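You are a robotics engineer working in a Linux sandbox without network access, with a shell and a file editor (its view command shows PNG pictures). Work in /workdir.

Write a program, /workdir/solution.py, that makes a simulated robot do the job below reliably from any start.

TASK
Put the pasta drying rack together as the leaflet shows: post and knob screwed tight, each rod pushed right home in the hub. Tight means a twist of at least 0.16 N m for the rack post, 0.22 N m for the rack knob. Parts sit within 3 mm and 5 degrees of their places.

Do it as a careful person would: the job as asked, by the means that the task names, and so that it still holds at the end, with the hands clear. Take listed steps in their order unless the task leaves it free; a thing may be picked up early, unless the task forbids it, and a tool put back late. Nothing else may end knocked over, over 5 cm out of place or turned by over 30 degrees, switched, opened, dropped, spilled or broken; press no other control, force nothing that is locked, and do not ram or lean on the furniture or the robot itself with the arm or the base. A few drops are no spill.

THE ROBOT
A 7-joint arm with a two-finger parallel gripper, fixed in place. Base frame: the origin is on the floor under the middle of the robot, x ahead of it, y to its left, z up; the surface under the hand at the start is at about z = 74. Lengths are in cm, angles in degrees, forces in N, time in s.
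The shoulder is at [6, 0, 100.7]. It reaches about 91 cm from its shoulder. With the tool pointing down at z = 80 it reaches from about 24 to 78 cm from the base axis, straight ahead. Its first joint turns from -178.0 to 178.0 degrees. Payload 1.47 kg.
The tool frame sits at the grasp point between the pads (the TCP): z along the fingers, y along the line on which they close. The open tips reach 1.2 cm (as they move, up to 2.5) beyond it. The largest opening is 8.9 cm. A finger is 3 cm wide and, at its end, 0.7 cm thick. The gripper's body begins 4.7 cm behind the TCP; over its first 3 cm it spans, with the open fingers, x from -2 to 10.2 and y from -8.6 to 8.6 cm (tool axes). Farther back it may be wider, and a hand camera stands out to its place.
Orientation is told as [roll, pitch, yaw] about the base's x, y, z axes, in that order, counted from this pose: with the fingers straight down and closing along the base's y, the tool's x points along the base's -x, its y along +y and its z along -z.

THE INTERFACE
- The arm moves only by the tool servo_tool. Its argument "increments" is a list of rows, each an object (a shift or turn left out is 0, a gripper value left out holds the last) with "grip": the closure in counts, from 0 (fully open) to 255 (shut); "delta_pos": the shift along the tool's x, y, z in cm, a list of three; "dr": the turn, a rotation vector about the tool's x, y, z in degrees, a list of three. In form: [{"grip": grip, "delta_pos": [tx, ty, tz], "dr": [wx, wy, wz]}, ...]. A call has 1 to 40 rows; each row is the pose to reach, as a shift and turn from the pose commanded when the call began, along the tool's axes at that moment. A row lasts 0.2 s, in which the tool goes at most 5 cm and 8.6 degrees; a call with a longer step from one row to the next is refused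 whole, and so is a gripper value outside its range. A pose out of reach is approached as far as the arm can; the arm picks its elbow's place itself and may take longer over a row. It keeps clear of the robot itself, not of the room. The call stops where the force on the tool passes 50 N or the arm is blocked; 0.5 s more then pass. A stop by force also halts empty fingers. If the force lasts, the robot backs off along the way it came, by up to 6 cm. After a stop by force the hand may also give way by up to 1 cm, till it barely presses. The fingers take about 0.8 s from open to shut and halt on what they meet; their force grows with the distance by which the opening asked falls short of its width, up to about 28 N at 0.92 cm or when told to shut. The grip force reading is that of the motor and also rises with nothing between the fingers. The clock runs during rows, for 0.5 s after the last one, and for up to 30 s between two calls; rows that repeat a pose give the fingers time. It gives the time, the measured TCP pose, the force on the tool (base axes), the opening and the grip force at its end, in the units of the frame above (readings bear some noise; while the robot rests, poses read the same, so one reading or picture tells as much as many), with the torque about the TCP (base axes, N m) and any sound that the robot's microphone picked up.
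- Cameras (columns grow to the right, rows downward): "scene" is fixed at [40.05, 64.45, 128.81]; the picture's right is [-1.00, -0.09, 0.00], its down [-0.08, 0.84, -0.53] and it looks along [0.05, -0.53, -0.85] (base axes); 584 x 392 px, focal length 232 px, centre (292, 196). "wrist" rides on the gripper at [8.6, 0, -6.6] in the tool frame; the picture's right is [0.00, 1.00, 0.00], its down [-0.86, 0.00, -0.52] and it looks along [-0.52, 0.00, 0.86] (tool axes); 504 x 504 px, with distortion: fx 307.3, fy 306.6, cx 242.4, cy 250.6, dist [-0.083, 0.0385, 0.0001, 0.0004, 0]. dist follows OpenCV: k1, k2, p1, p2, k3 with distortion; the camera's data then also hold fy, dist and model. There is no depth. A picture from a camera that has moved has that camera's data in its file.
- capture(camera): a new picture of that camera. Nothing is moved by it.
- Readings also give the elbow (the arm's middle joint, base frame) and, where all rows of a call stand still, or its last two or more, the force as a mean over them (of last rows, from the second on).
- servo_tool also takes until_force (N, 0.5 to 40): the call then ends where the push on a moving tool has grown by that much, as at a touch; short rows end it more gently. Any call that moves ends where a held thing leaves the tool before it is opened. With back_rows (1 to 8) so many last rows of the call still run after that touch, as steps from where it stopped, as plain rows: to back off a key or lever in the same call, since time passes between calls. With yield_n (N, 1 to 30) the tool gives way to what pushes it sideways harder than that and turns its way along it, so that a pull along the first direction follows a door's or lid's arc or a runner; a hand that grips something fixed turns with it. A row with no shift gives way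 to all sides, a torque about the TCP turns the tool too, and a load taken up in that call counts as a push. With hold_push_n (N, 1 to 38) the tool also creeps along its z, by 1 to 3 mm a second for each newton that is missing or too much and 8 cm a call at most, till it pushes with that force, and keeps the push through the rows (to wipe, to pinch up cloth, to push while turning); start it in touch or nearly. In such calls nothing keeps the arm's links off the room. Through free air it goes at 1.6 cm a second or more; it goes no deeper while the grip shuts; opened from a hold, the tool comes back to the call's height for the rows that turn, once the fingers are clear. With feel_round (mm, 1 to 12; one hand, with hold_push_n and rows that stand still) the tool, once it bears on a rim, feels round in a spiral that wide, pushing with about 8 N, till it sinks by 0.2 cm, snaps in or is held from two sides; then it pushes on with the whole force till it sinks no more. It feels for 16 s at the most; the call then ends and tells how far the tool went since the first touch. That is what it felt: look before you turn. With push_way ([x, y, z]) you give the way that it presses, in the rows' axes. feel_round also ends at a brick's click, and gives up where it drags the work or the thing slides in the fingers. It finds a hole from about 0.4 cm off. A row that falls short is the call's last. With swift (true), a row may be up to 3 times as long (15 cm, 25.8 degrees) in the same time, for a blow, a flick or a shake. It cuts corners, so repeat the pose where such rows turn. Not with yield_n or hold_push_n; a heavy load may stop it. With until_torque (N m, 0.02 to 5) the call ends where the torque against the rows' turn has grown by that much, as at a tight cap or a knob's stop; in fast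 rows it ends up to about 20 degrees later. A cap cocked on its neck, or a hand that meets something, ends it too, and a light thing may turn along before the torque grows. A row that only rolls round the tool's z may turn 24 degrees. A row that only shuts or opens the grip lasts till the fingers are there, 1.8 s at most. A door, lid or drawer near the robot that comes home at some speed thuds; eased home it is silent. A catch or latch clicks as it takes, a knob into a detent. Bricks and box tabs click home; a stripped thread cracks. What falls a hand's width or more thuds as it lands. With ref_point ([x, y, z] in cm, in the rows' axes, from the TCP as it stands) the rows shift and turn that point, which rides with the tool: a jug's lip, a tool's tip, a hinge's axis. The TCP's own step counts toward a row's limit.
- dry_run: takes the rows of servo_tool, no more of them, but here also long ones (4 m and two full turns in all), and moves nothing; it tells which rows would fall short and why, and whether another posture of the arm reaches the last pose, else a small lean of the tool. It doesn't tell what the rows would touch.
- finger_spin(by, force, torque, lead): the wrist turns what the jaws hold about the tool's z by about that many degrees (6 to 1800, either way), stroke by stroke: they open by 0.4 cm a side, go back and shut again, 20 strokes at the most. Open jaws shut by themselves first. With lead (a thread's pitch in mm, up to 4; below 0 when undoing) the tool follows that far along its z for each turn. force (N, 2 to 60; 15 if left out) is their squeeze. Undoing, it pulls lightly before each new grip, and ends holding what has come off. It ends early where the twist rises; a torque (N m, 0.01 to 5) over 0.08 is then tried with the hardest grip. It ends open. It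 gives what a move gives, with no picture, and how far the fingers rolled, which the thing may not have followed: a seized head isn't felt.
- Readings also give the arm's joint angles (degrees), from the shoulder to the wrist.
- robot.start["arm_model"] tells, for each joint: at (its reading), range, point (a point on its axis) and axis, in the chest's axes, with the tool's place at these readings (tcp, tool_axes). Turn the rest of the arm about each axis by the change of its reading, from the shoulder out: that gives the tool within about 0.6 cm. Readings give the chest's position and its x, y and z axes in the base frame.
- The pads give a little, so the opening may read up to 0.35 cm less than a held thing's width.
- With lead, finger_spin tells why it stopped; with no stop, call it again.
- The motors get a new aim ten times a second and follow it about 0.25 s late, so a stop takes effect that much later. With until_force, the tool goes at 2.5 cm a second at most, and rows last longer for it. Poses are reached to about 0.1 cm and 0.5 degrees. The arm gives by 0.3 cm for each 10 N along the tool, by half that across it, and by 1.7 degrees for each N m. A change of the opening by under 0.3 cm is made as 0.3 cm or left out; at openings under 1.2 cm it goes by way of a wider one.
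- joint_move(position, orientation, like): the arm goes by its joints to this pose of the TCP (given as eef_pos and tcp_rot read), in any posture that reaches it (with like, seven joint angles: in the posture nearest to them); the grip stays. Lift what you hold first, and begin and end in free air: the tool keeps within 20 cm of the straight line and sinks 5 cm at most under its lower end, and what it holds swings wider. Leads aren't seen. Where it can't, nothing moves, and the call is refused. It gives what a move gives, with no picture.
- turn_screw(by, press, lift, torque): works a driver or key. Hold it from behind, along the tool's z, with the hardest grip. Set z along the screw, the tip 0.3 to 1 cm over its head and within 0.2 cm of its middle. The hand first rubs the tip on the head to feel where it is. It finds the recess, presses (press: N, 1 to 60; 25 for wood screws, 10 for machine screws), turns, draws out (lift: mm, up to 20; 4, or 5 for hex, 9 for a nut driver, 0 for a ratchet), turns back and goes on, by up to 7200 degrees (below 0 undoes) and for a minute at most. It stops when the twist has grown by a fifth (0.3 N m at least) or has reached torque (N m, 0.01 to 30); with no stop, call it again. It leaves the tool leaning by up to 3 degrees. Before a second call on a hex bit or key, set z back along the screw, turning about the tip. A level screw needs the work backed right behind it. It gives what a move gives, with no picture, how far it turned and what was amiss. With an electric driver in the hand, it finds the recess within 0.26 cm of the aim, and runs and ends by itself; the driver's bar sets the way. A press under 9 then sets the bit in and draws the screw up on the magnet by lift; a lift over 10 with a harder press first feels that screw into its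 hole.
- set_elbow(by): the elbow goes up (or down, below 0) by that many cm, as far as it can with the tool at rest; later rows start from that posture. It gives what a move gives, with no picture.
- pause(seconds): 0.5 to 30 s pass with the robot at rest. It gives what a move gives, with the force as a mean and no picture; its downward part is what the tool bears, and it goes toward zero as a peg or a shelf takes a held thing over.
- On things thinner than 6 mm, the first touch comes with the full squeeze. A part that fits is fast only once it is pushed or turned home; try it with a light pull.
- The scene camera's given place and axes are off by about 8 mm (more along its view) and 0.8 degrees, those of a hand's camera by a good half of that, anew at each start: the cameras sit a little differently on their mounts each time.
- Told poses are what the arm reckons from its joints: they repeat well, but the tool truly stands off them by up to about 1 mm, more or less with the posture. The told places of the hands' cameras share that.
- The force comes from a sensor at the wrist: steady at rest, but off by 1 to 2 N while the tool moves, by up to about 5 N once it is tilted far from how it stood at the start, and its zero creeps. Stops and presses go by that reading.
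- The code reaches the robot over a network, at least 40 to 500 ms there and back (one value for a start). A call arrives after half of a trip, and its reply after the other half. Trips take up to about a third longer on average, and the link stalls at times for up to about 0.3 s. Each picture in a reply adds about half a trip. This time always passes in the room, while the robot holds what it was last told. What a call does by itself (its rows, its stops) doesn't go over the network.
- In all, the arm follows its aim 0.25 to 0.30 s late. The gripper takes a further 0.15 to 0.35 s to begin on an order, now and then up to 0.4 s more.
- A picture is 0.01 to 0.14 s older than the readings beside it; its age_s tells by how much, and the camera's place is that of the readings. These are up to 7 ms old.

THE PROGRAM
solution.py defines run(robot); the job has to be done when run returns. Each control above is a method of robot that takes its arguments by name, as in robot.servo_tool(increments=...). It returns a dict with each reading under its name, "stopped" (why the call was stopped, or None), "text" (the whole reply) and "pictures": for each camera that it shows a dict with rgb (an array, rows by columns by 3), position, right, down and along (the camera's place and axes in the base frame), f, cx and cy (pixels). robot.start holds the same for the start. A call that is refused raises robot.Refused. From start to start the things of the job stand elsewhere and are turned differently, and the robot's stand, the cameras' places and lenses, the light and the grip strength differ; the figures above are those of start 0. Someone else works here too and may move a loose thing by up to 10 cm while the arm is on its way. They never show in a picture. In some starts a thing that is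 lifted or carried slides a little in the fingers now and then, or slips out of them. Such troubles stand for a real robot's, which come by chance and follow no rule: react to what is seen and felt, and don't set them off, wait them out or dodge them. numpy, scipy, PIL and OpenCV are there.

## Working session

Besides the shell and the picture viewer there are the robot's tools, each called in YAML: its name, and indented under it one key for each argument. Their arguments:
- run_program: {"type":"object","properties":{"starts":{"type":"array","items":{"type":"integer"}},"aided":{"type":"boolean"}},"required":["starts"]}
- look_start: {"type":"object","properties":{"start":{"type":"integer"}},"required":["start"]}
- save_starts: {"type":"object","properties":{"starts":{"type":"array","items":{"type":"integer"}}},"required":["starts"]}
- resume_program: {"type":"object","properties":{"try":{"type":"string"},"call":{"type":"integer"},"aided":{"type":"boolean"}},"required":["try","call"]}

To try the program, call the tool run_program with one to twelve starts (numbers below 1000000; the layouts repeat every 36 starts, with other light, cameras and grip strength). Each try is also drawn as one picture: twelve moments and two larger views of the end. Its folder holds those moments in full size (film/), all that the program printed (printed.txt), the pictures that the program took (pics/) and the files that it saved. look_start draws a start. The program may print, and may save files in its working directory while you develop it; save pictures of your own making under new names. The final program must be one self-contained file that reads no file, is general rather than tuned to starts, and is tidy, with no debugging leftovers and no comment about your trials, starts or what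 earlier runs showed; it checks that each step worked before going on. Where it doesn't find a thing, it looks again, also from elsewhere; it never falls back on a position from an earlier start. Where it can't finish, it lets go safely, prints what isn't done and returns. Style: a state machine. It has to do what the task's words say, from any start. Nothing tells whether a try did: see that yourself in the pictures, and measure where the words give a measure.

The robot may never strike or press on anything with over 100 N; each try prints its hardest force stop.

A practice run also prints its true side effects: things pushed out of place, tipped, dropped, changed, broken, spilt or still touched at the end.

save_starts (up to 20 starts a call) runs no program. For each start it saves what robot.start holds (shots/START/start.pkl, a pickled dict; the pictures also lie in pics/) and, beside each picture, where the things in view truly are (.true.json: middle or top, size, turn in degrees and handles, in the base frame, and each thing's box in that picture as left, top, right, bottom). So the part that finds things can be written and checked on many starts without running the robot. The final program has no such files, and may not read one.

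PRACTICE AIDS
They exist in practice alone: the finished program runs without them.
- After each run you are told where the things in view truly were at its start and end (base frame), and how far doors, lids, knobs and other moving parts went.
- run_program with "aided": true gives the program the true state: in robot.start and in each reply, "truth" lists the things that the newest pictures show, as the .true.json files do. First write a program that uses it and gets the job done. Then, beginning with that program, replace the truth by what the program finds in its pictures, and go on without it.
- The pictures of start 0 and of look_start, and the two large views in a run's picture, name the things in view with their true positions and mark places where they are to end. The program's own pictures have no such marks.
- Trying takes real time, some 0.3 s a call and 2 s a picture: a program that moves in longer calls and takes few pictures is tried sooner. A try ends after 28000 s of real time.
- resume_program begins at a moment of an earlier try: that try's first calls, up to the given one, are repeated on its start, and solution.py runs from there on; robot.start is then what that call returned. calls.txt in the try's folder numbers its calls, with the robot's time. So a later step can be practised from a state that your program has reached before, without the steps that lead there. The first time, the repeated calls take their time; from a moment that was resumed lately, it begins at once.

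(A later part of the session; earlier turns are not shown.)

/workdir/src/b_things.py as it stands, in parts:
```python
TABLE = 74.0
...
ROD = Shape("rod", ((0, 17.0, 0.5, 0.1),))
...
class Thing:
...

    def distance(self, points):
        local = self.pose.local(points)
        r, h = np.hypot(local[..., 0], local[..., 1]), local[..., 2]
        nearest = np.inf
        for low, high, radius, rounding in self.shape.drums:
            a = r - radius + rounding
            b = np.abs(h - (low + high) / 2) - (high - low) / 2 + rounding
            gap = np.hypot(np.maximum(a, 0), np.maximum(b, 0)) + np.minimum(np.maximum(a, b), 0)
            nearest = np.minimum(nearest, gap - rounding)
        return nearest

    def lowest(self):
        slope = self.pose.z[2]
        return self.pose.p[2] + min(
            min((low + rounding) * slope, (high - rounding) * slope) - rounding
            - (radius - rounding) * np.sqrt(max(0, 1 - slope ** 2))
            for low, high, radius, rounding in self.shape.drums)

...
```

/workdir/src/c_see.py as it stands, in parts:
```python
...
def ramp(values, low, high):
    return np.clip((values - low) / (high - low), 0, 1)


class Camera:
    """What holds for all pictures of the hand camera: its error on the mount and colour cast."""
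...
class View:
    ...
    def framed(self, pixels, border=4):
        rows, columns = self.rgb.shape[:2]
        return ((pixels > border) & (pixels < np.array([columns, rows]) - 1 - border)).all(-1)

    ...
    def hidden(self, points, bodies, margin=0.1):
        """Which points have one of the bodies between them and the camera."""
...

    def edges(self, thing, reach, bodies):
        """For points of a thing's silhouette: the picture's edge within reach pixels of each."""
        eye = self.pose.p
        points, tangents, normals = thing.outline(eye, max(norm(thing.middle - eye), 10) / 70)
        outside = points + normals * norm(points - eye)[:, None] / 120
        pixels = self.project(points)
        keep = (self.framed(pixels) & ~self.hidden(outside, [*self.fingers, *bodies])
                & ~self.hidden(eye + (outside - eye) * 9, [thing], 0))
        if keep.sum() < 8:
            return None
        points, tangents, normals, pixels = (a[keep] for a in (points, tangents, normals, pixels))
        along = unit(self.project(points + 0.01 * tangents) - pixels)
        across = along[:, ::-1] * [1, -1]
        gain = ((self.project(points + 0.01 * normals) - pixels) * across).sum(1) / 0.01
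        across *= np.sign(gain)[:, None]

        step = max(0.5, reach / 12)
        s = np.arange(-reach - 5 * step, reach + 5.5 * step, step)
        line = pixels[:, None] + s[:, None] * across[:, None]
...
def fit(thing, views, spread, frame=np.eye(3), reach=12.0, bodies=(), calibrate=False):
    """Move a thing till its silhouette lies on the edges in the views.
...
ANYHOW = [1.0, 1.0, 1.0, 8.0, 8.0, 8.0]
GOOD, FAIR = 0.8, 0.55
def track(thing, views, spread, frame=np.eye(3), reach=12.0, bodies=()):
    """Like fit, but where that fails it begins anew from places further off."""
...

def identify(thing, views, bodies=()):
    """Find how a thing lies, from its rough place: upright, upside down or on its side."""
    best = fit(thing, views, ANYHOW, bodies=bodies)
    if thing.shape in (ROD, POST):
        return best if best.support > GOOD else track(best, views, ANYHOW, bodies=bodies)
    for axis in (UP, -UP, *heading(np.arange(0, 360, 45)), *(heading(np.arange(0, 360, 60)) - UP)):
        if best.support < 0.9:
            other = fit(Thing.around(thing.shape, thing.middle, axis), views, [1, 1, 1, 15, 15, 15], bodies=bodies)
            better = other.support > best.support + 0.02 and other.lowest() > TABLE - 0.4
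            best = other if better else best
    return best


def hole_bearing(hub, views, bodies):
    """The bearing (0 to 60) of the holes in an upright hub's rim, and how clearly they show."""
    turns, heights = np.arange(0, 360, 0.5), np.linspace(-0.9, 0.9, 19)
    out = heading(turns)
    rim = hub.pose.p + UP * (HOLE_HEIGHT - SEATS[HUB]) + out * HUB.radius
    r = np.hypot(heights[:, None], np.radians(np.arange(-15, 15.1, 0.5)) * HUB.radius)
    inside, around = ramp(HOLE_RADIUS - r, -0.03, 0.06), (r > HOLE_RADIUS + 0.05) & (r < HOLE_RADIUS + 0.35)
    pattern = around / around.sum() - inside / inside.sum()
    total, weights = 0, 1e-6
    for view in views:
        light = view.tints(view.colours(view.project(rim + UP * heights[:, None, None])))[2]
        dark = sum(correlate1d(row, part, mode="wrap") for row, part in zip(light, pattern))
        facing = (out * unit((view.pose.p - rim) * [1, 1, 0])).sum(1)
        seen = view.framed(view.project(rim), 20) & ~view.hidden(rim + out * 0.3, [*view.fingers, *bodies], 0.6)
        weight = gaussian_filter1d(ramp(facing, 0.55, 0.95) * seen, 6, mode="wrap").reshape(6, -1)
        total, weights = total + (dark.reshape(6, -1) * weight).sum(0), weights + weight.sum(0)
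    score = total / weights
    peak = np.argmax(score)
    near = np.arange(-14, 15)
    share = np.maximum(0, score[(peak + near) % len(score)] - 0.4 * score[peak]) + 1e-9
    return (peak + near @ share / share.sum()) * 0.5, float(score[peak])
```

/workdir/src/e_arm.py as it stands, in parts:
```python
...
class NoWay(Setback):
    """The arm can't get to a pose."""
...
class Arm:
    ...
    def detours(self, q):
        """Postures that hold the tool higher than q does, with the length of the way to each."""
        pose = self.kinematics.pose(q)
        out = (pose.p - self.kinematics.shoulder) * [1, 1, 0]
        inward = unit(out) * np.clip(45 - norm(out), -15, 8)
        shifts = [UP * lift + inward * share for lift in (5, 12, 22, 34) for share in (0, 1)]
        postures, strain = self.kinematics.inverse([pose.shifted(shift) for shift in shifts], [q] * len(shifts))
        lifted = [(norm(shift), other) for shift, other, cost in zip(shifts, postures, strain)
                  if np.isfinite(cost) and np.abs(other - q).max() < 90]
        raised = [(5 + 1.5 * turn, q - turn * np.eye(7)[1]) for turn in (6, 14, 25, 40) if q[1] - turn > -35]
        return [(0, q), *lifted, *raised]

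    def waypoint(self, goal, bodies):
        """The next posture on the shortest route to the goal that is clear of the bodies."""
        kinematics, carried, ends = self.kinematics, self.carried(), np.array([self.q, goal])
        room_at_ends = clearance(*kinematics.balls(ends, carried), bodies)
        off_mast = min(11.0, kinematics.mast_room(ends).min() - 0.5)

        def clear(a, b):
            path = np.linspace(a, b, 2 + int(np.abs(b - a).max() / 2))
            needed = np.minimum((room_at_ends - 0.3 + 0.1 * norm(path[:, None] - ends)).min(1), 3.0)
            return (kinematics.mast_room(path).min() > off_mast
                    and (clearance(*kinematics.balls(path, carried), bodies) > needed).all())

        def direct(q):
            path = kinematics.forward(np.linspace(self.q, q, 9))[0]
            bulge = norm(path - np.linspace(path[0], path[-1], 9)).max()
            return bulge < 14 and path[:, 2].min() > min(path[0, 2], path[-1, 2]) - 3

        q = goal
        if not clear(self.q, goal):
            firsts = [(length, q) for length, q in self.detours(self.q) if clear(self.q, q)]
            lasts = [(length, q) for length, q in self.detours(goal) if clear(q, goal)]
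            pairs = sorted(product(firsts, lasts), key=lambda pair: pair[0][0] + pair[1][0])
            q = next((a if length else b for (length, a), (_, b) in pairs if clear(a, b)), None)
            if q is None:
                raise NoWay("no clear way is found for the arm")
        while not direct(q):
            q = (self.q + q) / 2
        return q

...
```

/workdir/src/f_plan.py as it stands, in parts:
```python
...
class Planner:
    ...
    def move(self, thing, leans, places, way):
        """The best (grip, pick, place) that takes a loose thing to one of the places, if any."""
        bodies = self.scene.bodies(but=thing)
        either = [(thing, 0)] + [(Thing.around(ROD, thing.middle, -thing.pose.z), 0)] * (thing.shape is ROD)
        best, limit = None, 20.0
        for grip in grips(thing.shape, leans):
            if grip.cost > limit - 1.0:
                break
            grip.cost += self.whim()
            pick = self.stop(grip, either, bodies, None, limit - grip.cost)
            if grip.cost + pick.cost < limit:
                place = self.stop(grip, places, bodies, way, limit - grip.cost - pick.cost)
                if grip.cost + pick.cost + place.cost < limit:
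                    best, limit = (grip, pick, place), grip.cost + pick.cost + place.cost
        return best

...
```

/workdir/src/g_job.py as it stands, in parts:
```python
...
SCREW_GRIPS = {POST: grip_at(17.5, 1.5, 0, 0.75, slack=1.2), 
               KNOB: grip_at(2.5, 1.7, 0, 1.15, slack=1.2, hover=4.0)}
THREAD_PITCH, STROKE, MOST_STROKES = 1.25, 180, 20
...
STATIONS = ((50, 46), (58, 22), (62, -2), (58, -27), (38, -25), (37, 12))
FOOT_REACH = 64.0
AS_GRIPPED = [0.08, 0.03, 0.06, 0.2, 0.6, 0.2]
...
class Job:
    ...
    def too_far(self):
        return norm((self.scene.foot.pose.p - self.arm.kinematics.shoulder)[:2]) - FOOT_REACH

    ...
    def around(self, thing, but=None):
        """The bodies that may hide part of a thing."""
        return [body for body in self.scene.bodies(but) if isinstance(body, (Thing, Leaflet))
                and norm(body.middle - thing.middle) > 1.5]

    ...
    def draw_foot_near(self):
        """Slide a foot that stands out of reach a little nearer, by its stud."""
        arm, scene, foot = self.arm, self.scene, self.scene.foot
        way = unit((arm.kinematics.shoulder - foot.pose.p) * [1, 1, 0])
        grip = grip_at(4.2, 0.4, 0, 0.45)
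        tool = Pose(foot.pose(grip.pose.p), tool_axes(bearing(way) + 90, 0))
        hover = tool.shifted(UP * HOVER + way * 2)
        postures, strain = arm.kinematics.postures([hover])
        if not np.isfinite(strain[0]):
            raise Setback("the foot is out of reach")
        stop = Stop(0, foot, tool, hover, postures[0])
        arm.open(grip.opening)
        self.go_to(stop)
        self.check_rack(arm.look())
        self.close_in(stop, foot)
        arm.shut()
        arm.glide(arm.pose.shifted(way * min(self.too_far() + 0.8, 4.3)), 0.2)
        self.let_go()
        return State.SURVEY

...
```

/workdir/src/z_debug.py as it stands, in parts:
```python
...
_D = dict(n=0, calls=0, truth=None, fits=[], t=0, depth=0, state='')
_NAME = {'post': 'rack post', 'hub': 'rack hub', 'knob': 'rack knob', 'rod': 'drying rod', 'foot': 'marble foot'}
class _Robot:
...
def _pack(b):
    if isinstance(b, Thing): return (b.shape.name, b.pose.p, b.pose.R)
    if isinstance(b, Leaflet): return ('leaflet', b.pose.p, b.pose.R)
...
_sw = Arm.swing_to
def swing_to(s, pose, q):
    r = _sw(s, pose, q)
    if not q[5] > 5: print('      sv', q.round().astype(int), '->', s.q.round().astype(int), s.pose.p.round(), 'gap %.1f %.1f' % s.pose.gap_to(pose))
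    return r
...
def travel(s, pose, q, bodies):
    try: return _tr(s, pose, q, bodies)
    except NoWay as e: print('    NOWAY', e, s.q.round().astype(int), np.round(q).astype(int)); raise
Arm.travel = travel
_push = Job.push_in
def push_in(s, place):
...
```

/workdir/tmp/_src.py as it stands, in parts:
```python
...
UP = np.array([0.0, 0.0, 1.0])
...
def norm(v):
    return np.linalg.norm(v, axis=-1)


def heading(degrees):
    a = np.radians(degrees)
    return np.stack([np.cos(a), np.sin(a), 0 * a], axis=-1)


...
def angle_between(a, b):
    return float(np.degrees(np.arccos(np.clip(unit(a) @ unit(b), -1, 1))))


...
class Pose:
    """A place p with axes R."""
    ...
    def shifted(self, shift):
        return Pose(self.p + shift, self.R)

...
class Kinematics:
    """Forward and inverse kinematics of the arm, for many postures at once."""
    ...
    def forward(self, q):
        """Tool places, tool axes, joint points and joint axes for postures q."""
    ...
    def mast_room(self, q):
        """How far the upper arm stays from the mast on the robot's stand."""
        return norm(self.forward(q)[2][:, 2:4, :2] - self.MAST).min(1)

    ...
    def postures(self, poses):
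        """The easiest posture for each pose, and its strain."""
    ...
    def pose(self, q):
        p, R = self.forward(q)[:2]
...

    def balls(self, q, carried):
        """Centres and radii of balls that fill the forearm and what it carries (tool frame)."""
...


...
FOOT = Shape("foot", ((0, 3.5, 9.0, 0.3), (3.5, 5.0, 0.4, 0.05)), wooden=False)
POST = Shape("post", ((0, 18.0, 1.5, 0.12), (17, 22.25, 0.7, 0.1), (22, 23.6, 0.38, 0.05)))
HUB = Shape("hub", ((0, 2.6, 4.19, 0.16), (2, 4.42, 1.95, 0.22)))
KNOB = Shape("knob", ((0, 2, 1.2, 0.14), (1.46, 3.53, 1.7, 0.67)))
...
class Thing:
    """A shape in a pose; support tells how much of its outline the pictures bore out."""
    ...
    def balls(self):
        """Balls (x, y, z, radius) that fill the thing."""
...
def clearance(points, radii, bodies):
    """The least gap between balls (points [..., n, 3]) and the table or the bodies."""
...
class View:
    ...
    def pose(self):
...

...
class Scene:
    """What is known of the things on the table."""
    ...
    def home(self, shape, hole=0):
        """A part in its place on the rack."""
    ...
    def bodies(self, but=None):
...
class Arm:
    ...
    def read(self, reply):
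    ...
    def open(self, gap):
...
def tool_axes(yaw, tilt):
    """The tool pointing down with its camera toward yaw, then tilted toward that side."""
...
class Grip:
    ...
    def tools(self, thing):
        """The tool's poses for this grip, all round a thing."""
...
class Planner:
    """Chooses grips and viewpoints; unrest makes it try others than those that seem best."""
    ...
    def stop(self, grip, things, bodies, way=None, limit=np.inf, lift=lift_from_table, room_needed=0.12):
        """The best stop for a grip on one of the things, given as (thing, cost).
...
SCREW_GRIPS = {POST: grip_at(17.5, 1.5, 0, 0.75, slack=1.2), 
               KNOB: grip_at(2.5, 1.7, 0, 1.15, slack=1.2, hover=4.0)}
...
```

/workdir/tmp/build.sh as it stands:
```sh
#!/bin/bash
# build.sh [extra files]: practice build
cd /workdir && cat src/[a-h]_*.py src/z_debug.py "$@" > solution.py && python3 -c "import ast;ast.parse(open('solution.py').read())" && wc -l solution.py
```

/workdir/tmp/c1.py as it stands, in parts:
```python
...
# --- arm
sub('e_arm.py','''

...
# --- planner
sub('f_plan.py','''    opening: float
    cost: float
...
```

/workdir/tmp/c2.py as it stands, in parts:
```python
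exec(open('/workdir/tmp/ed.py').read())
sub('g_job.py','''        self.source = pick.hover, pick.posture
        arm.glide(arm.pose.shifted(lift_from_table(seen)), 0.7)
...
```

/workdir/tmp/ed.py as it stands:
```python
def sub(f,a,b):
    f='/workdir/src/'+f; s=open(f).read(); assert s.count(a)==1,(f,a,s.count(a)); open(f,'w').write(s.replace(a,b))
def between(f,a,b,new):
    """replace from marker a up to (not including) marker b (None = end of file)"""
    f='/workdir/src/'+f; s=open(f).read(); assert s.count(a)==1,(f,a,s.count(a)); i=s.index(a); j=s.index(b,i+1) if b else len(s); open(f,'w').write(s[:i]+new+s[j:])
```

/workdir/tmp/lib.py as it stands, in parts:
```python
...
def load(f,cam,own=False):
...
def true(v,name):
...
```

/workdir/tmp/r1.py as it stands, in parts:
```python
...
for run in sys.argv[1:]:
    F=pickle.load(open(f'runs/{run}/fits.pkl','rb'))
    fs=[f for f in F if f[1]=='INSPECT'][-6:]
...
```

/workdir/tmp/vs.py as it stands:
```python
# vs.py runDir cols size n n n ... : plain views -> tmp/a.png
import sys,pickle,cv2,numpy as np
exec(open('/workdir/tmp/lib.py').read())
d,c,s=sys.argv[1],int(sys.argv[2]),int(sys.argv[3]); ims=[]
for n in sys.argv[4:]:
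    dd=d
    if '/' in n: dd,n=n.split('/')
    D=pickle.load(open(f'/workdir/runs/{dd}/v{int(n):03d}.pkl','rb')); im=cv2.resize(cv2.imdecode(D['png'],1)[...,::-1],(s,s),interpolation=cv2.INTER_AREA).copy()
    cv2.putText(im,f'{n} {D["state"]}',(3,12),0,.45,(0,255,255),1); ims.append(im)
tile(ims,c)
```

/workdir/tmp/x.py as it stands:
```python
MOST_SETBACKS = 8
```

```bash
cd /workdir && for d in runs/0{19,20,22}_start*; do echo -n "$(basename $d) "; grep -A1 "identify post" $d/printed.txt | grep plan | sed 's/ *plan //; s/cost.*//' | tr '\n' '|'; echo; done; grep -n "left the fingers" runs/020*/printed.txt
```

```text
019_start1 mount grip [ 1.74  0.   10.31] lean 65 open 4.6 |
019_start20 mount grip [ 1.08  0.   10.26] lean 55 open 4.6 |
019_start7 mount grip [ 1.57  0.   10.6 ] lean 55 open 4.6 |
019_start8 mount grip [ 1.96  0.   10.42] lean 65 open 4.6 |
020_start0 mount grip [1.08 0.   8.76] lean 55 open 4.6 |
020_start14 mount grip [1.08 0.   7.26] lean 55 open 4.6 |
020_start16 mount grip [ 1.74  0.   14.81] lean 65 open 4.6 |
020_start18 mount grip [ 1.77  0.   10.74] lean 55 open 4.6 |
020_start2 
020_start21 mount grip [ 1.57  0.   15.1 ] lean 55 open 4.6 |
020_start23 mount grip [ 1.74  0.   10.31] lean 65 open 4.6 |
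020_start3 mount grip [ 1.57  0.   10.6 ] lean 55 open 4.6 |
020_start30 mount grip [1.47 0.   8.68] lean 65 open 4.6 |
020_start31 
020_start5 mount grip [1.74 0.   8.81] lean 65 open 4.6 |
020_start9 
022_start0 mount grip [1.08 0.   8.76] lean 55 open 4.6 |mount grip [ 1.57  0.   10.6 ] lean 55 open 4.6 |
022_start10 mount grip [ 1.57  0.   12.1 ] lean 55 open 4.6 |
022_start11 mount grip [ 1.08  0.   10.26] lean 55 open 4.6 |
022_start12 mount grip [ 1.57  0.   10.6 ] lean 55 open 4.6 |
022_start13 mount grip [ 1.74  0.   10.31] lean 65 open 4.6 |
022_start18 mount grip [ 1.77  0.   10.74] lean 55 open 4.6 |
022_start2 mount grip [ 1.57  0.   10.6 ] lean 55 open 4.6 |
022_start3 mount grip [ 1.57  0.   10.6 ] lean 55 open 4.6 |
022_start31 mount grip [ 1.08  0.   10.26] lean 55 open 4.6 |
022_start4 mount grip [1.08 0.   5.76] lean 55 open 4.6 |mount grip [1.08 0.   7.26] lean 55 open 4.6 |mount grip [1.08 0.   5.76] lean 55 open 4.6 |mount grip [ 1.53  0.   12.53] lean 45 open 4.6 |
022_start6 mount grip [1.96 0.   7.42] lean 65 open 4.6 |
022_start9 aside grip [2.17 0.   9.5 ] lean 90 open 4.6 |mount grip [ 1.57  0.   10.6 ] lean 55 open 4.6 |
```

```bash
cd /workdir && cat > tmp/t1.py <<'E'
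exec(open('/workdir/tmp/lib.py').read())
st=pickle.load(open('shots/3/start.pkl','rb')); kin=Kinematics(st)
for x in (67,68,69.2,70,71):
  for z in (104.6,106.6,108.6):
    p=[Pose([x,8.2,z],tool_axes(y,0)) for y in (0,7,90)]
    q,s=kin.postures(p); print(x,z,q[1].round(),s)
sc=Scene(kin.shoulder); sc.foot=Thing(FOOT,Pose([69.2,8.2,74])); sc.stack=[POST,HUB,KNOB]; pl=Planner(kin,sc)
g=SCREW_GRIPS[KNOB]; home=sc.home(KNOB); loose=Thing(KNOB,home.pose.shifted(UP*.7))
print(g.tools(loose)[0].p, pl.stop(g,[(loose,0)],[b for b in sc.bodies() if norm(b.middle-home.middle)>1.5],lift=lambda _:UP))
E
python3 tmp/t1.py; grep -B3 -A22 "^MOUNT call 2[12]" runs/022_start3/printed.txt | cut -c1-150 | head -40
```

```text
67 104.6 [ 8. 30.  0. 63. -0. 87.  1.] [0.01 0.   0.14]
67 106.6 [ 8. 32.  0. 57. -0. 91.  1.] [0.01 0.   0.14]
67 108.6 [ 8. 34.  0. 50. -0. 96.  1.] [0.01 0.   0.14]
68 104.6 [ 8. 33.  0. 58. -0. 89.  1.] [0.01 0.   0.14]
68 106.6 [ 8. 35.  0. 52. -0. 93.  1.] [0.01 0.   0.14]
68 108.6 [ 8. 38.  0. 43. -0. 99.  1.] [0.18 0.16 0.3 ]
69.2 104.6 [ 7. 38.  0. 51. -0. 91.  0.] [0.01 0.   0.14]
69.2 106.6 [ 7. 41.  0. 43. -0. 97.  0.] [0.21 0.2  0.33]
69.2 108.6 [  7.  49.   0.  25.  -0. 107.   0.] [inf inf inf]
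70 104.6 [ 7. 41.  0. 45. -0. 94.  0.] [0.08 0.07 0.2 ]
70 106.6 [  7.  46.   0.  33.  -0. 101.   0.] [1.53 1.52 1.64]
70 108.6 [  7.  54.   0.  25.  -0. 110.   0.] [inf inf inf]
71 104.6 [ 7. 48.  0. 34. -0. 98.  0.] [1.4  1.39 1.51]
71 106.6 [  7.  55.   0.  25.  -0. 107.   0.] [inf inf inf]
71 108.6 [  7.  52.   0.  25.  -0. 108.   0.] [inf inf inf]
[ 69.2    8.2  104.46] Stop(cost=np.float64(inf), thing=<__main__.Thing object at 0x7fed027d0180>, tool=<__main__.Pose object at 0x7fece9bd6970>, hover=<__main__.Pose object at 0x7fece9bd5be0>, posture=array([ 15.7 ,  50.8 , -35.85,  25.  ,  28.56, 108.31, 150.87]))
    fit knob v72 s0.74 [ 49.47 -19.12  81.61] tilt 0.1 az 95.0 err [-0.03 -0.02 -0.09] tilt 0
    track knob v72 s0.76 [ 49.46 -19.12  81.61] tilt 2.8 az -27.1 err [-0.04 -0.02 -0.09] tilt 0
      load moved [-0.04  0.   -0.01] 0.0 deg
MOUNT call 219 t=502 cpu=58
      jm [ -2  31   0  52  24  91 104] [ 69.   8. 113.]
      jm [ -1  27  -1  66  25  81 100] [ 69.   8. 108.]
    fit foot v73 s0.97 [69.12  8.27 76.51] tilt 0.0 az -45.5 err [-0.08  0.07  0.01] tilt 0
    fit post v73 s0.55 [69.1   8.08 89.38] tilt 0.0 az -90.9 err [-0.1  -0.12 -0.02] tilt 0
    fit hub v73 s0.83 [69.15  8.27 97.79] tilt 0.0 az -66.0 err [-0.05  0.07 -0.01] tilt 0 yaw 155
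    fit knob v73 s0.78 [ 69.15   8.24 105.88] tilt 0.3 az 64.2 err [-0.05  0.04 -0.02] tilt 0
    track knob v73 s0.71 [ 68.76   6.74 108.09] tilt 2.8 az 74.6 err [-0.44 -1.46  2.19] tilt 0
      load moved [-0.01  0.   -0.  ] 0.0 deg
    fit foot v74 s1.00 [69.11  8.23 76.51] tilt 0.0 az -45.2 err [-0.09  0.03  0.01] tilt 0
    fit post v74 s0.67 [69.14  8.24 89.38] tilt 0.0 az 20.2 err [-0.06  0.04 -0.02] tilt 0
    fit hub v74 s0.79 [69.14  8.24 97.79] tilt 0.0 az -39.6 err [-0.06  0.04 -0.01] tilt 0 yaw 155
    fit knob v74 s0.79 [ 69.17   8.19 103.52] tilt 0.2 az -105.3 err [-0.03 -0.01 -0.08] tilt 1
    track knob v74 s0.63 [ 69.3    8.63 103.21] tilt 5.5 az 75.3 err [ 0.1   0.43 -0.39] tilt 1
      load moved [-0.  0.  0.] 0.0 deg
    #226 [68.99, 7.68, 104.4] F [-0.1, -0.7, 0.6] gap 3.32 ["stopped in row 13: touch 
    pushed knob short 0.02
    track knob v75 s0.97 [ 69.13   8.21 102.43] tilt 0.0 az 38.7 err [-0.07  0.01 -0.17] tilt 0
TIGHTEN call 229 t=517 cpu=59
TIGHTEN: the top of the knob is out of reach
RECOVER call 229 t=517 cpu=59
SURVEY call 231 t=520 cpu=59
      jm [   8  -20   -2  107   24   99 -103] [ 38.  14. 116.]
```

```bash
cd /workdir && cat > tmp/c3.py <<'E'
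exec(open('/workdir/tmp/ed.py').read())
sub('g_job.py','slack=1.2, hover=4.0)','slack=1.2, hover=3.2)')
sub('g_job.py','FOOT_REACH = 64.0','FOOT_REACH = 63.5')
sub('g_job.py','min(self.too_far() + 0.8, 4.3)','min(self.too_far() + 1.2, 4.9)')
sub('c_see.py','''    def edges(self, thing, reach, bodies):
        """For points of a thing's silhouette: the picture's edge within reach pixels of each."""
''','''    def edges(self, thing, reach, bodies, inner=False):
        """For points of a thing's silhouette: the picture's edge within reach pixels of each.

        With inner, the points are those of outlines that are seen against the thing itself.
        """
''')
sub('c_see.py','''        keep = (self.framed(pixels) & ~self.hidden(outside, [*self.fingers, *bodies])
                & ~self.hidden(eye + (outside - eye) * 9, [thing], 0))
''','''        keep = (self.framed(pixels) & ~self.hidden(outside, [*self.fingers, *bodies])
                & (self.hidden(eye + (outside - eye) * 9, [thing], 0) == inner))
        if inner:
            keep &= ~self.hidden(outside, [thing], 0) & (thing.distance(outside) > 0)
''')
between('c_see.py','def identify(','def hole_bearing(','''def likelihood(thing, views, bodies):
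    """How well a fitted thing's silhouette, inner outlines and height agree with the views."""
    inner = [edges for edges in (view.edges(thing, 5, bodies, inner=True) for view in views) if edges]
    borne = np.concatenate([[], *((edges.weight > 0.3) & (np.abs(edges.offset) < 1.5) for edges in inner)])
    return thing.support + 0.5 * (borne - 0.4).sum() / (len(borne) + 30) - ramp(TABLE - thing.lowest(), 0.3, 1.3)


def identify(thing, views, bodies=()):
    """Find how a thing lies, from its rough place: upright, upside down or on its side."""
    first = fit(thing, views, ANYHOW, bodies=bodies)
    if thing.shape in (ROD, POST):
        return first if first.support > GOOD else track(first, views, ANYHOW, bodies=bodies)
    merits = {first: likelihood(first, views, bodies) + 0.02}

    def consider(guess):
        seen = fit(guess, views, [1, 1, 1, 15, 15, 15], bodies=bodies)
        merits[seen] = likelihood(seen, views, bodies)

    for axis in (UP, -UP, *heading(np.arange(0, 360, 45)), *(heading(np.arange(0, 360, 60)) - UP)):
        if max(merits.values()) < 0.92:
            consider(Thing.around(thing.shape, thing.middle, axis))
    consider(max(merits, key=merits.get).flipped())
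    return max(merits, key=merits.get)


''')
sub('b_things.py','''    def distance(self, points):
        local = self.pose.local(points)
        r, h''','''    def flipped(self):
        """The thing turned end for end, with its widest drum where it is now."""
        low, high, _, _ = max(self.shape.drums, key=lambda drum: drum[2])
        return Thing(self.shape, self.pose @ Pose(UP * (low + high), np.diag([1.0, -1.0, -1.0])))

    def distance(self, points):
        local = self.pose.local(points)
        r, h''')
sub('f_plan.py','[(Thing.around(ROD, thing.middle, -thing.pose.z), 0)] * (thing.shape is ROD)','[(thing.flipped(), 0)] * (thing.shape is ROD)')
E
python3 tmp/c3.py && cat > tmp/idt.py <<'E'
# offline check of identify on logged LOCATE views: idt.py glob...
exec(open('/workdir/tmp/lib.py').read())
SH=dict(hub=HUB,knob=KNOB,post=POST,rod=ROD); NM={'hub':'rack hub','knob':'rack knob'}
for d in sorted(sum((glob.glob('/workdir/runs/'+g) for g in sys.argv[1:]),[])):
    if not os.path.exists(d+'/fits.pkl'): continue
    for name,state,ns,a,b,sup in pickle.load(open(d+'/fits.pkl','rb')):
        if name=='identify' and state=='LOCATE' and a[0] in NM and ns:
            cam=Camera(); vs=[load(d+'/v%03d.pkl'%n,cam,True) for n in ns]
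            tr=[x for v in vs for x in true(v,NM[a[0]])]
            if not tr: continue
            tr=tr[0]; t0=time.time(); t=identify(Thing(SH[a[0]],Pose(a[1],a[2])),vs); dt=time.time()-t0
            f=fit(t.flipped(),vs,[1,1,1,15,15,15]); err=norm(t.middle-tr['centre']); tl=angle_between(t.pose.z,UP)
            print(d.split('/')[-1][1:].replace('start',''),a[0],'s%.2f L%.2f'%(t.support,likelihood(t,vs,())),'flip s%.2f L%.2f'%(f.support,likelihood(f,vs,())),'err %.2f tilt %d/%d %.1fs'%(err,tl,tr['tilt'],dt),'BAD' if err>.35 or abs(tl-tr['tilt'])>6 else '')
E
python3 tmp/idt.py '019*' '020*' '022*' > tmp/o.txt; grep hub tmp/o.txt; grep knob tmp/o.txt
```

```text
19_1 hub s0.86 L0.94 flip s0.89 L0.15 err 0.09 tilt 0/0 0.1s 
19_20 hub s0.85 L0.98 flip s0.86 L-0.14 err 0.10 tilt 10/10 0.1s 
19_7 hub s0.87 L0.96 flip s0.88 L0.21 err 0.18 tilt 0/0 0.1s 
19_8 hub s0.84 L0.92 flip s0.83 L0.14 err 0.04 tilt 0/0 0.1s 
20_0 hub s0.85 L0.92 flip s0.86 L0.20 err 0.05 tilt 0/0 0.1s 
20_14 hub s0.89 L0.99 flip s0.89 L0.21 err 0.11 tilt 0/0 0.1s 
20_16 hub s0.75 L0.80 flip s0.76 L-0.24 err 0.12 tilt 9/10 0.6s 
20_21 hub s0.89 L0.95 flip s0.92 L0.22 err 0.06 tilt 0/0 0.1s 
20_23 hub s0.86 L0.85 flip s0.85 L0.17 err 0.16 tilt 0/0 0.5s 
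20_3 hub s0.78 L0.87 flip s0.80 L0.12 err 0.04 tilt 0/0 0.5s 
20_30 hub s0.83 L0.86 flip s0.85 L0.19 err 0.03 tilt 0/0 0.5s 
20_5 hub s0.89 L0.99 flip s0.89 L0.16 err 0.14 tilt 0/0 0.1s 
22_0 hub s0.82 L0.92 flip s0.84 L0.12 err 0.11 tilt 0/0 0.1s 
22_10 hub s0.84 L0.88 flip s0.83 L0.12 err 0.05 tilt 0/0 0.5s 
22_11 hub s0.83 L0.95 flip s0.87 L0.18 err 0.07 tilt 0/0 0.1s 
22_12 hub s0.81 L0.90 flip s0.73 L-0.27 err 0.04 tilt 10/11 0.5s 
22_13 hub s0.81 L0.89 flip s0.85 L0.12 err 0.07 tilt 1/0 0.5s 
22_18 hub s0.82 L0.90 flip s0.83 L0.09 err 0.09 tilt 0/0 0.1s 
22_2 hub s0.75 L0.79 flip s0.79 L0.04 err 0.07 tilt 0/0 0.5s 
22_3 hub s0.85 L0.93 flip s0.85 L0.15 err 0.05 tilt 0/0 0.1s 
22_3 hub s0.92 L1.03 flip s0.83 L0.91 err 0.05 tilt 32/32 0.1s 
22_3 hub s0.88 L0.88 flip s0.76 L0.78 err 0.05 tilt 90/90 0.6s 
22_3 hub s0.96 L0.99 flip s0.86 L0.86 err 0.08 tilt 89/90 0.1s 
22_31 hub s0.74 L0.81 flip s0.75 L0.08 err 0.04 tilt 0/0 0.5s 
22_4 hub s0.84 L0.91 flip s0.91 L0.22 err 0.10 tilt 0/0 0.1s 
22_6 hub s0.77 L0.83 flip s0.73 L-0.27 err 0.15 tilt 11/11 0.5s 
22_9 hub s0.79 L0.88 flip s0.79 L0.10 err 0.04 tilt 0/0 0.5s 
19_1 knob s0.97 L1.06 flip s0.67 L0.67 err 0.15 tilt 0/0 0.1s 
19_1 knob s0.95 L1.06 flip s0.45 L0.45 err 0.18 tilt 0/0 0.1s 
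19_20 knob s1.00 L1.11 flip s0.62 L0.62 err 0.18 tilt 0/0 0.1s 
19_7 knob s0.97 L0.97 flip s0.38 L-0.29 err 0.17 tilt 179/180 0.1s 
19_7 knob s0.86 L0.86 flip s0.56 L0.56 err 0.13 tilt 96/95 0.6s 
19_7 knob s0.88 L0.88 flip s0.43 L0.43 err 0.12 tilt 96/95 0.6s 
19_8 knob s0.90 L0.96 flip s0.62 L0.70 err 0.09 tilt 75/75 0.1s 
20_0 knob s0.96 L1.08 flip s0.47 L0.47 err 0.14 tilt 0/0 0.1s 
20_14 knob s0.96 L0.96 flip s0.41 L-0.18 err 0.19 tilt 179/180 0.1s 
20_14 knob s0.95 L1.00 flip s0.54 L0.60 err 0.07 tilt 95/95 0.1s 
20_16 knob s0.95 L1.07 flip s0.39 L0.39 err 0.12 tilt 0/0 0.1s 
20_21 knob s0.89 L0.96 flip s0.42 L0.42 err 0.12 tilt 0/0 0.1s 
20_23 knob s0.93 L0.93 flip s0.45 L0.54 err 0.16 tilt 179/180 0.1s 
20_23 knob s0.91 L1.00 flip s0.58 L0.46 err 0.13 tilt 93/95 0.1s 
20_3 knob s0.95 L1.05 flip s0.43 L0.43 err 0.11 tilt 0/0 0.1s 
20_30 knob s0.99 L1.06 flip s0.45 L0.45 err 0.13 tilt 0/0 0.1s 
20_5 knob s0.92 L1.01 flip s0.62 L0.62 err 0.14 tilt 0/0 0.1s 
22_0 knob s0.97 L1.07 flip s0.51 L0.51 err 0.12 tilt 0/0 0.1s 
22_10 knob s0.96 L1.06 flip s0.60 L0.60 err 0.17 tilt 0/0 0.1s 
22_11 knob s0.98 L1.08 flip s0.63 L0.63 err 0.16 tilt 0/0 0.1s 
22_12 knob s0.95 L1.00 flip s0.64 L0.64 err 0.16 tilt 0/0 0.1s 
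22_13 knob s0.88 L0.95 flip s0.42 L0.44 err 0.15 tilt 0/0 0.1s 
22_18 knob s0.99 L0.99 flip s0.55 L-0.39 err 0.15 tilt 179/180 0.1s 
22_18 knob s0.96 L0.96 flip s0.51 L0.51 err 0.18 tilt 96/95 0.5s 
22_2 knob s0.92 L1.03 flip s0.46 L0.49 err 0.13 tilt 0/0 0.1s 
22_3 knob s0.94 L1.07 flip s0.63 L0.63 err 0.11 tilt 0/0 0.1s 
22_31 knob s0.94 L1.06 flip s0.62 L0.62 err 0.12 tilt 0/0 0.1s 
22_4 knob s0.97 L1.02 flip s0.43 L0.43 err 0.13 tilt 0/0 0.1s 
22_6 knob s0.92 L0.99 flip s0.48 L0.50 err 0.13 tilt 0/0 0.1s 
22_9 knob s0.95 L1.06 flip s0.61 L0.61 err 0.15 tilt 0/0 0.1s 
```

```bash
cd /workdir && cat > tmp/c4.py <<'E'
exec(open('/workdir/tmp/ed.py').read())
sub('e_arm.py','shifts = [UP * lift + inward * share for lift in (5, 12, 22, 34) for share in (0, 1)]','shifts = [UP * lift + aside for lift in (5, 12, 22, 34) for aside in (0, inward, -8 * pose.z)]')
between('e_arm.py','    def waypoint(','    def swing_to(','''    def route(self, goal, bodies, margin):
        """The next posture on the shortest route to the goal that is clear of the bodies, if any."""
        kinematics, carried, ends = self.kinematics, self.carried(), np.array([self.q, goal])
        room_at_ends = clearance(*kinematics.balls(ends, carried), bodies)
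        off_mast = min(11.0, kinematics.mast_room(ends).min() - 0.5)

        def clear(a, b):
            path = np.linspace(a, b, 2 + int(np.abs(b - a).max() / 2))
            leeway = room_at_ends - 0.3 + margin / 30 * norm(path[:, None] - ends)
            room = clearance(*kinematics.balls(path, carried), bodies)
            return kinematics.mast_room(path).min() > off_mast and (room > np.minimum(leeway.min(1), margin)).all()

        if clear(self.q, goal):
            return goal
        firsts = [(length, q) for length, q in self.detours(self.q) if clear(self.q, q)]
        lasts = [(length, q) for length, q in self.detours(goal) if clear(q, goal)]
        pairs = sorted(product(firsts, lasts), key=lambda pair: pair[0][0] + pair[1][0])
        return next((a if length else b for (length, a), (_, b) in pairs if clear(a, b)), None)

    def waypoint(self, goal, bodies):
        """A posture on the way to the goal that the tool gets to along a fairly straight line."""
        routes = (self.route(goal, bodies, margin) for margin in (3.0, 1.2))
        q = next((q for q in routes if q is not None), None)
        if q is None:
            raise NoWay("no clear way is found for the arm")
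        while True:
            path = self.kinematics.forward(np.linspace(self.q, q, 9))[0]
            bulge = norm(path - np.linspace(path[0], path[-1], 9)).max()
            if bulge < 14 and path[:, 2].min() > min(path[0, 2], path[-1, 2]) - 3:
                return q
            q = (self.q + q) / 2

''')
sub('z_debug.py','''    except NoWay as e: print('    NOWAY', e, s.q.round().astype(int), np.round(q).astype(int)); raise''','''    except NoWay as e:
        print('    NOWAY', e, s.q.round().astype(int), np.round(q).astype(int))
        _pk.dump(dict(q0=s.q, q=q, carried=s.carried(), bodies=[_pack(b) or ('box', b.pose.p, b.pose.R, b.half) for b in bodies]), open('noway%d.pkl' % _D['calls'], 'wb')); raise''')
E
python3 tmp/c4.py && tmp/build.sh tmp/x.py
```

```text
1658 solution.py
```

run_program:
  starts: [3,15,17,19,22,24,25,26,27,28,29,32]
  aided: true

```text
start 3: the program ran to its end; ended at 1068 s after 538 calls; force stops 0; side effects: none; picture: runs/024_start3/film.png
truly, at the start (base frame, cm): marble foot middle [72.9, 8.5, 76.5], turned 2.0 degrees; rack hub middle [56.1, -28.5, 77.1], turned -159.0 degrees; drying rod middle [60.8, 51.2, 76.6], turned 102.0 degrees; drying rod middle [61.6, 47.3, 76.6], turned 102.0 degrees; drying rod middle [62.5, 43.4, 76.6], turned 102.0 degrees; drying rod middle [63.3, 39.5, 76.6], turned 102.0 degrees; drying rod middle [64.1, 35.6, 76.6], turned 102.0 degrees; drying rod middle [65.0, 31.7, 76.6], turned 102.0 degrees; rack post middle [66.4, -12.9, 75.5], turned 110.0 degrees; rack knob middle [49.5, -19.1, 76.7], turned -147.0 degrees; rod board middle [62.9, 41.5, 75.3], turned -78.0 degrees
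truly, at the end (base frame, cm): marble foot middle [68.5, 7.9, 76.5], turned 1.0 degrees; rack hub middle [68.5, 7.9, 97.8], turned -115.0 degrees; drying rod middle [62.9, 16.1, 96.6], turned -137.0 degrees; drying rod middle [72.7, 16.8, 96.7], turned -28.0 degrees; drying rod middle [58.6, 7.2, 96.6], turned -84.0 degrees; drying rod middle [78.4, 8.5, 96.6], turned 102.0 degrees; drying rod middle [64.2, -1.1, 96.6], turned -17.0 degrees; drying rod middle [74.3, -0.1, 96.6], turned 45.0 degrees; rack post middle [68.5, 7.9, 89.4], turned -75.0 degrees; rack knob middle [68.5, 7.9, 101.8], turned -17.0 degrees
                                                                                                                                                                                                                                                                                                                                                                                                                                                                                                                                                                                                                                                                                                                                                                                                                                                                                                                                                                                                                                                                                                                                                                                                                                                                                                                                                                                                                                                                                                                                                                                                                                                                                                                                                                                                                                              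                                                                                                                                                                                                                                                                                                                                                                                                                                                                                                                                                                                                                                                                                                         
END setbacks 2 stack 3 rods 6 t=1068 cpu=56

start 15: the program ran to its end; ended at 685 s after 313 calls; force stops 0; side effects: none; picture: runs/024_start15/film.png
truly, at the start (base frame, cm): marble foot middle [44.8, 6.3, 76.5], turned -68.0 degrees; rack hub middle [46.6, -15.3, 77.1], turned -87.0 degrees; drying rod middle [60.5, 52.3, 76.6], turned 53.0 degrees; drying rod middle [58.1, 49.1, 76.6], turned 53.0 degrees; drying rod middle [55.7, 45.9, 76.6], turned 53.0 degrees; drying rod middle [53.3, 42.7, 76.6], turned 53.0 degrees; drying rod middle [50.9, 39.5, 76.6], turned 53.0 degrees; drying rod middle [48.5, 36.3, 76.6], turned 53.0 degrees; rack post middle [70.1, -5.0, 75.5], turned -128.0 degrees; rack knob middle [36.6, -11.9, 76.7], turned 115.0 degrees
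truly, at the end (base frame, cm): marble foot middle [44.8, 6.3, 76.5], turned -68.0 degrees; rack hub middle [44.8, 6.4, 97.8], turned -52.0 degrees; drying rod middle [48.5, 15.6, 96.7], turned 171.0 degrees; drying rod middle [38.7, 14.2, 96.6], turned -133.0 degrees; drying rod middle [54.6, 7.8, 96.6], turned 107.0 degrees; drying rod middle [35.0, 4.9, 96.6], turned -79.0 degrees; drying rod middle [50.9, -1.4, 96.6], turned 47.0 degrees; drying rod middle [41.1, -2.8, 96.6], turned -13.0 degrees; rack post middle [44.8, 6.3, 89.4], turned 114.0 degrees; rack knob middle [44.8, 6.3, 101.8], turned 161.0 degrees
                                                                                                                                                                                                                                                                                                                                                                                                                                                                                                                                                                                                                                                                                                                                                                                                                                                                                                                                                                                                                                                                                                                                                                                                                                                                                                                                                                                                                                                                                                                                                                                                                                                                                                                                                                                                                                             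                                                                                                                                                                                                                                                                                                                                                                                                                                                                                                                                                                                                                                                                                                           
END setbacks 0 stack 3 rods 6 t=684 cpu=26

start 17: the program ran to its end; ended at 828 s after 313 calls; force stops 0; side effects: none; picture: runs/024_start17/film.png
truly, at the start (base frame, cm): marble foot middle [56.5, 2.3, 76.5], turned 95.0 degrees; rack hub middle [49.6, -35.2, 77.1], turned 102.0 degrees; drying rod middle [52.7, 41.3, 76.6], turned 97.0 degrees; drying rod middle [53.2, 37.3, 76.6], turned 97.0 degrees; drying rod middle [53.7, 33.3, 76.6], turned 97.0 degrees; drying rod middle [54.2, 29.4, 76.6], turned 97.0 degrees; drying rod middle [54.8, 25.4, 76.6], turned 97.0 degrees; drying rod middle [55.3, 21.4, 76.6], turned 97.0 degrees; rack post middle [63.9, -25.7, 76.5], turned 9.0 degrees; rack knob middle [38.8, -32.0, 76.7], turned -51.0 degrees; rod board middle [54.0, 31.4, 75.3], turned -83.0 degrees
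truly, at the end (base frame, cm): marble foot middle [56.5, 2.4, 76.5], turned 95.0 degrees; rack hub middle [56.5, 2.4, 97.8], turned 146.0 degrees; drying rod middle [57.2, 12.2, 96.6], turned -175.0 degrees; drying rod middle [48.3, 7.9, 96.6], turned -115.0 degrees; drying rod middle [65.4, 6.7, 96.6], turned 125.0 degrees; drying rod middle [47.5, -1.9, 96.7], turned -54.0 degrees; drying rod middle [64.7, -3.2, 96.6], turned 65.0 degrees; drying rod middle [55.9, -7.6, 96.6], turned 6.0 degrees; rack post middle [56.5, 2.4, 89.4], turned 77.0 degrees; rack knob middle [56.5, 2.4, 101.8], turned -14.0 degrees
                                                                                                                                                                                                                                                                                                                                                                                                                                                                                                                                                                                                                                                                                                                                                                                                                                                                                                                                                                                                                                                                                                                                                                                                                                                                                                                                                                                                                                                                                                                                                                                                                                                                                                                                                                                                                                                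                                                                                                                                                                                                                                                                                                                                                                                                                                                                                                                                                                                                                                                                                                        
END setbacks 0 stack 3 rods 6 t=827 cpu=21

start 19: the program ran to its end; ended at 1306 s after 561 calls; force stops 0; side effects: none; picture: runs/024_start19/film.png
truly, at the start (base frame, cm): marble foot middle [54.3, -2.9, 76.5], turned 80.0 degrees; rack hub middle [60.4, -31.5, 77.1], turned 19.0 degrees; drying rod middle [62.9, 38.0, 76.6], turned 102.0 degrees; drying rod middle [63.7, 34.1, 76.6], turned 102.0 degrees; drying rod middle [64.6, 30.2, 76.6], turned 102.0 degrees; drying rod middle [65.4, 26.3, 76.6], turned 102.0 degrees; drying rod middle [66.3, 22.4, 76.6], turned 102.0 degrees; drying rod middle [67.2, 18.5, 76.6], turned 102.0 degrees; rack post middle [75.5, -29.7, 75.5], turned -96.0 degrees; rack knob middle [48.8, -31.3, 76.7], turned -102.0 degrees; rod board middle [65.0, 28.3, 75.3], turned -78.0 degrees
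truly, at the end (base frame, cm): marble foot middle [51.9, -10.9, 76.5], turned 79.0 degrees; rack hub middle [51.8, -10.8, 97.8], turned 36.0 degrees; drying rod middle [50.7, -1.0, 96.6], turned -165.0 degrees; drying rod middle [59.8, -4.9, 96.6], turned 136.0 degrees; drying rod middle [42.8, -6.9, 96.7], turned -111.0 degrees; drying rod middle [60.9, -14.8, 96.6], turned 75.0 degrees; drying rod middle [52.8, -20.7, 96.6], turned 14.0 degrees; drying rod middle [43.8, -16.7, 96.6], turned -45.0 degrees; rack post middle [51.9, -10.9, 89.4], turned -38.0 degrees; rack knob middle [51.9, -10.9, 101.8], turned -91.0 degrees
                                                                                                                                                                                                                                                                                                                                                                                                                                                                                                                                                                                                                                                                                                                                                                                                                                                                                                                                                                                                                                                                                                                                                                                                                                                                                                                                                                                                                                                                                                                                                                                                                                                                                                                                                                                                                                  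                                                                                                                                                                                                                                                                                                                                                                                                                                                                                                                                                                                                                                                                                                                    
END setbacks 7 stack 3 rods 6 t=1306 cpu=102

start 22: the program ran to its end; ended at 855 s after 400 calls; force stops 0; side effects: none; picture: runs/024_start22/film.png
truly, at the start (base frame, cm): marble foot middle [58.5, 14.8, 76.5], turned -105.0 degrees; rack hub middle [53.5, -26.0, 77.1], turned 14.0 degrees; drying rod middle [44.7, 53.3, 76.6], turned 90.0 degrees; drying rod middle [44.7, 49.3, 76.6], turned 90.0 degrees; drying rod middle [44.7, 45.3, 76.6], turned 90.0 degrees; drying rod middle [44.7, 41.3, 76.6], turned 90.0 degrees; drying rod middle [44.6, 37.3, 76.6], turned 90.0 degrees; drying rod middle [44.6, 33.3, 76.6], turned 90.0 degrees; rack post middle [63.0, -7.6, 75.5], turned 150.0 degrees; rack knob middle [42.6, -4.4, 75.7], turned 16.0 degrees; rod board middle [44.7, 43.4, 75.3], turned -90.0 degrees; hub board middle [48.0, -20.0, 75.9], turned -90.0 degrees
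truly, at the end (base frame, cm): marble foot middle [58.5, 14.8, 76.5], turned -105.0 degrees; rack hub middle [58.6, 14.8, 97.8], turned 57.0 degrees; drying rod middle [54.0, 23.6, 96.6], turned -144.0 degrees; drying rod middle [63.9, 23.1, 96.6], turned 156.0 degrees; drying rod middle [48.7, 15.3, 96.7], turned -90.0 degrees; drying rod middle [53.2, 6.4, 96.6], turned -24.0 degrees; drying rod middle [68.5, 14.3, 96.7], turned 90.0 degrees; drying rod middle [63.2, 6.0, 96.6], turned 37.0 degrees; rack post middle [58.5, 14.8, 89.4], turned 91.0 degrees; rack knob middle [58.5, 14.8, 101.8], turned 138.0 degrees
                                                                                                                                                                                                                                                                                                                                                                                                                                                                                                                                                                                                                                                                                                                                                                                                                                                                                                                                                                                                                                                                                                                                                                                                                                                                                                                                                                                                                                                                                                                                                                                                                                                                                                                                                                                                                                           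                                                                                                                                                                                                                                                                                                                                                                                                                                                                                                                                                                                                                                                                                                             
END setbacks 3 stack 3 rods 6 t=854 cpu=45

start 24: the program ran to its end; ended at 742 s after 327 calls; force stops 0; side effects: none; picture: runs/024_start24/film.png
truly, at the start (base frame, cm): marble foot middle [53.0, 20.2, 76.5], turned -47.0 degrees; rack hub middle [44.8, -17.5, 76.9], turned -100.0 degrees; drying rod middle [45.9, 65.9, 76.6], turned 76.0 degrees; drying rod middle [45.0, 62.0, 76.6], turned 76.0 degrees; drying rod middle [44.0, 58.1, 76.6], turned 76.0 degrees; drying rod middle [43.1, 54.2, 76.6], turned 76.0 degrees; drying rod middle [42.2, 50.3, 76.6], turned 76.0 degrees; drying rod middle [41.2, 46.4, 76.6], turned 76.0 degrees; rack post middle [60.1, -8.0, 76.1], turned 54.0 degrees; rack knob middle [28.0, -2.7, 75.8], turned 122.0 degrees; rod board middle [43.6, 56.2, 75.3], turned -104.0 degrees
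truly, at the end (base frame, cm): marble foot middle [53.0, 20.2, 76.5], turned -47.0 degrees; rack hub middle [53.0, 20.2, 97.8], turned 24.0 degrees; drying rod middle [54.0, 30.0, 96.7], turned -16.0 degrees; drying rod middle [45.0, 26.0, 96.6], turned -117.0 degrees; drying rod middle [62.1, 24.2, 96.6], turned 123.0 degrees; drying rod middle [44.0, 16.1, 96.6], turned 105.0 degrees; drying rod middle [51.9, 10.3, 96.6], turned 3.0 degrees; drying rod middle [61.0, 14.3, 96.6], turned 62.0 degrees; rack post middle [53.0, 20.2, 89.4], turned -42.0 degrees; rack knob middle [53.0, 20.2, 101.8], turned -141.0 degrees
                                                                                                                                                                                                                                                                                                                                                                                                                                                                                                                                                                                                                                                                                                                                                                                                                                                                                                                                                                                                                                                                                                                                                                                                                                                                                                                                                                                                                                                                                                                                                                                                                                                                                                                                                                                                                                         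                                                                                                                                                                                                                                                                                                                                                                                                                                                                                                                                                                                                                                                                                                               
END setbacks 0 stack 3 rods 6 t=741 cpu=28

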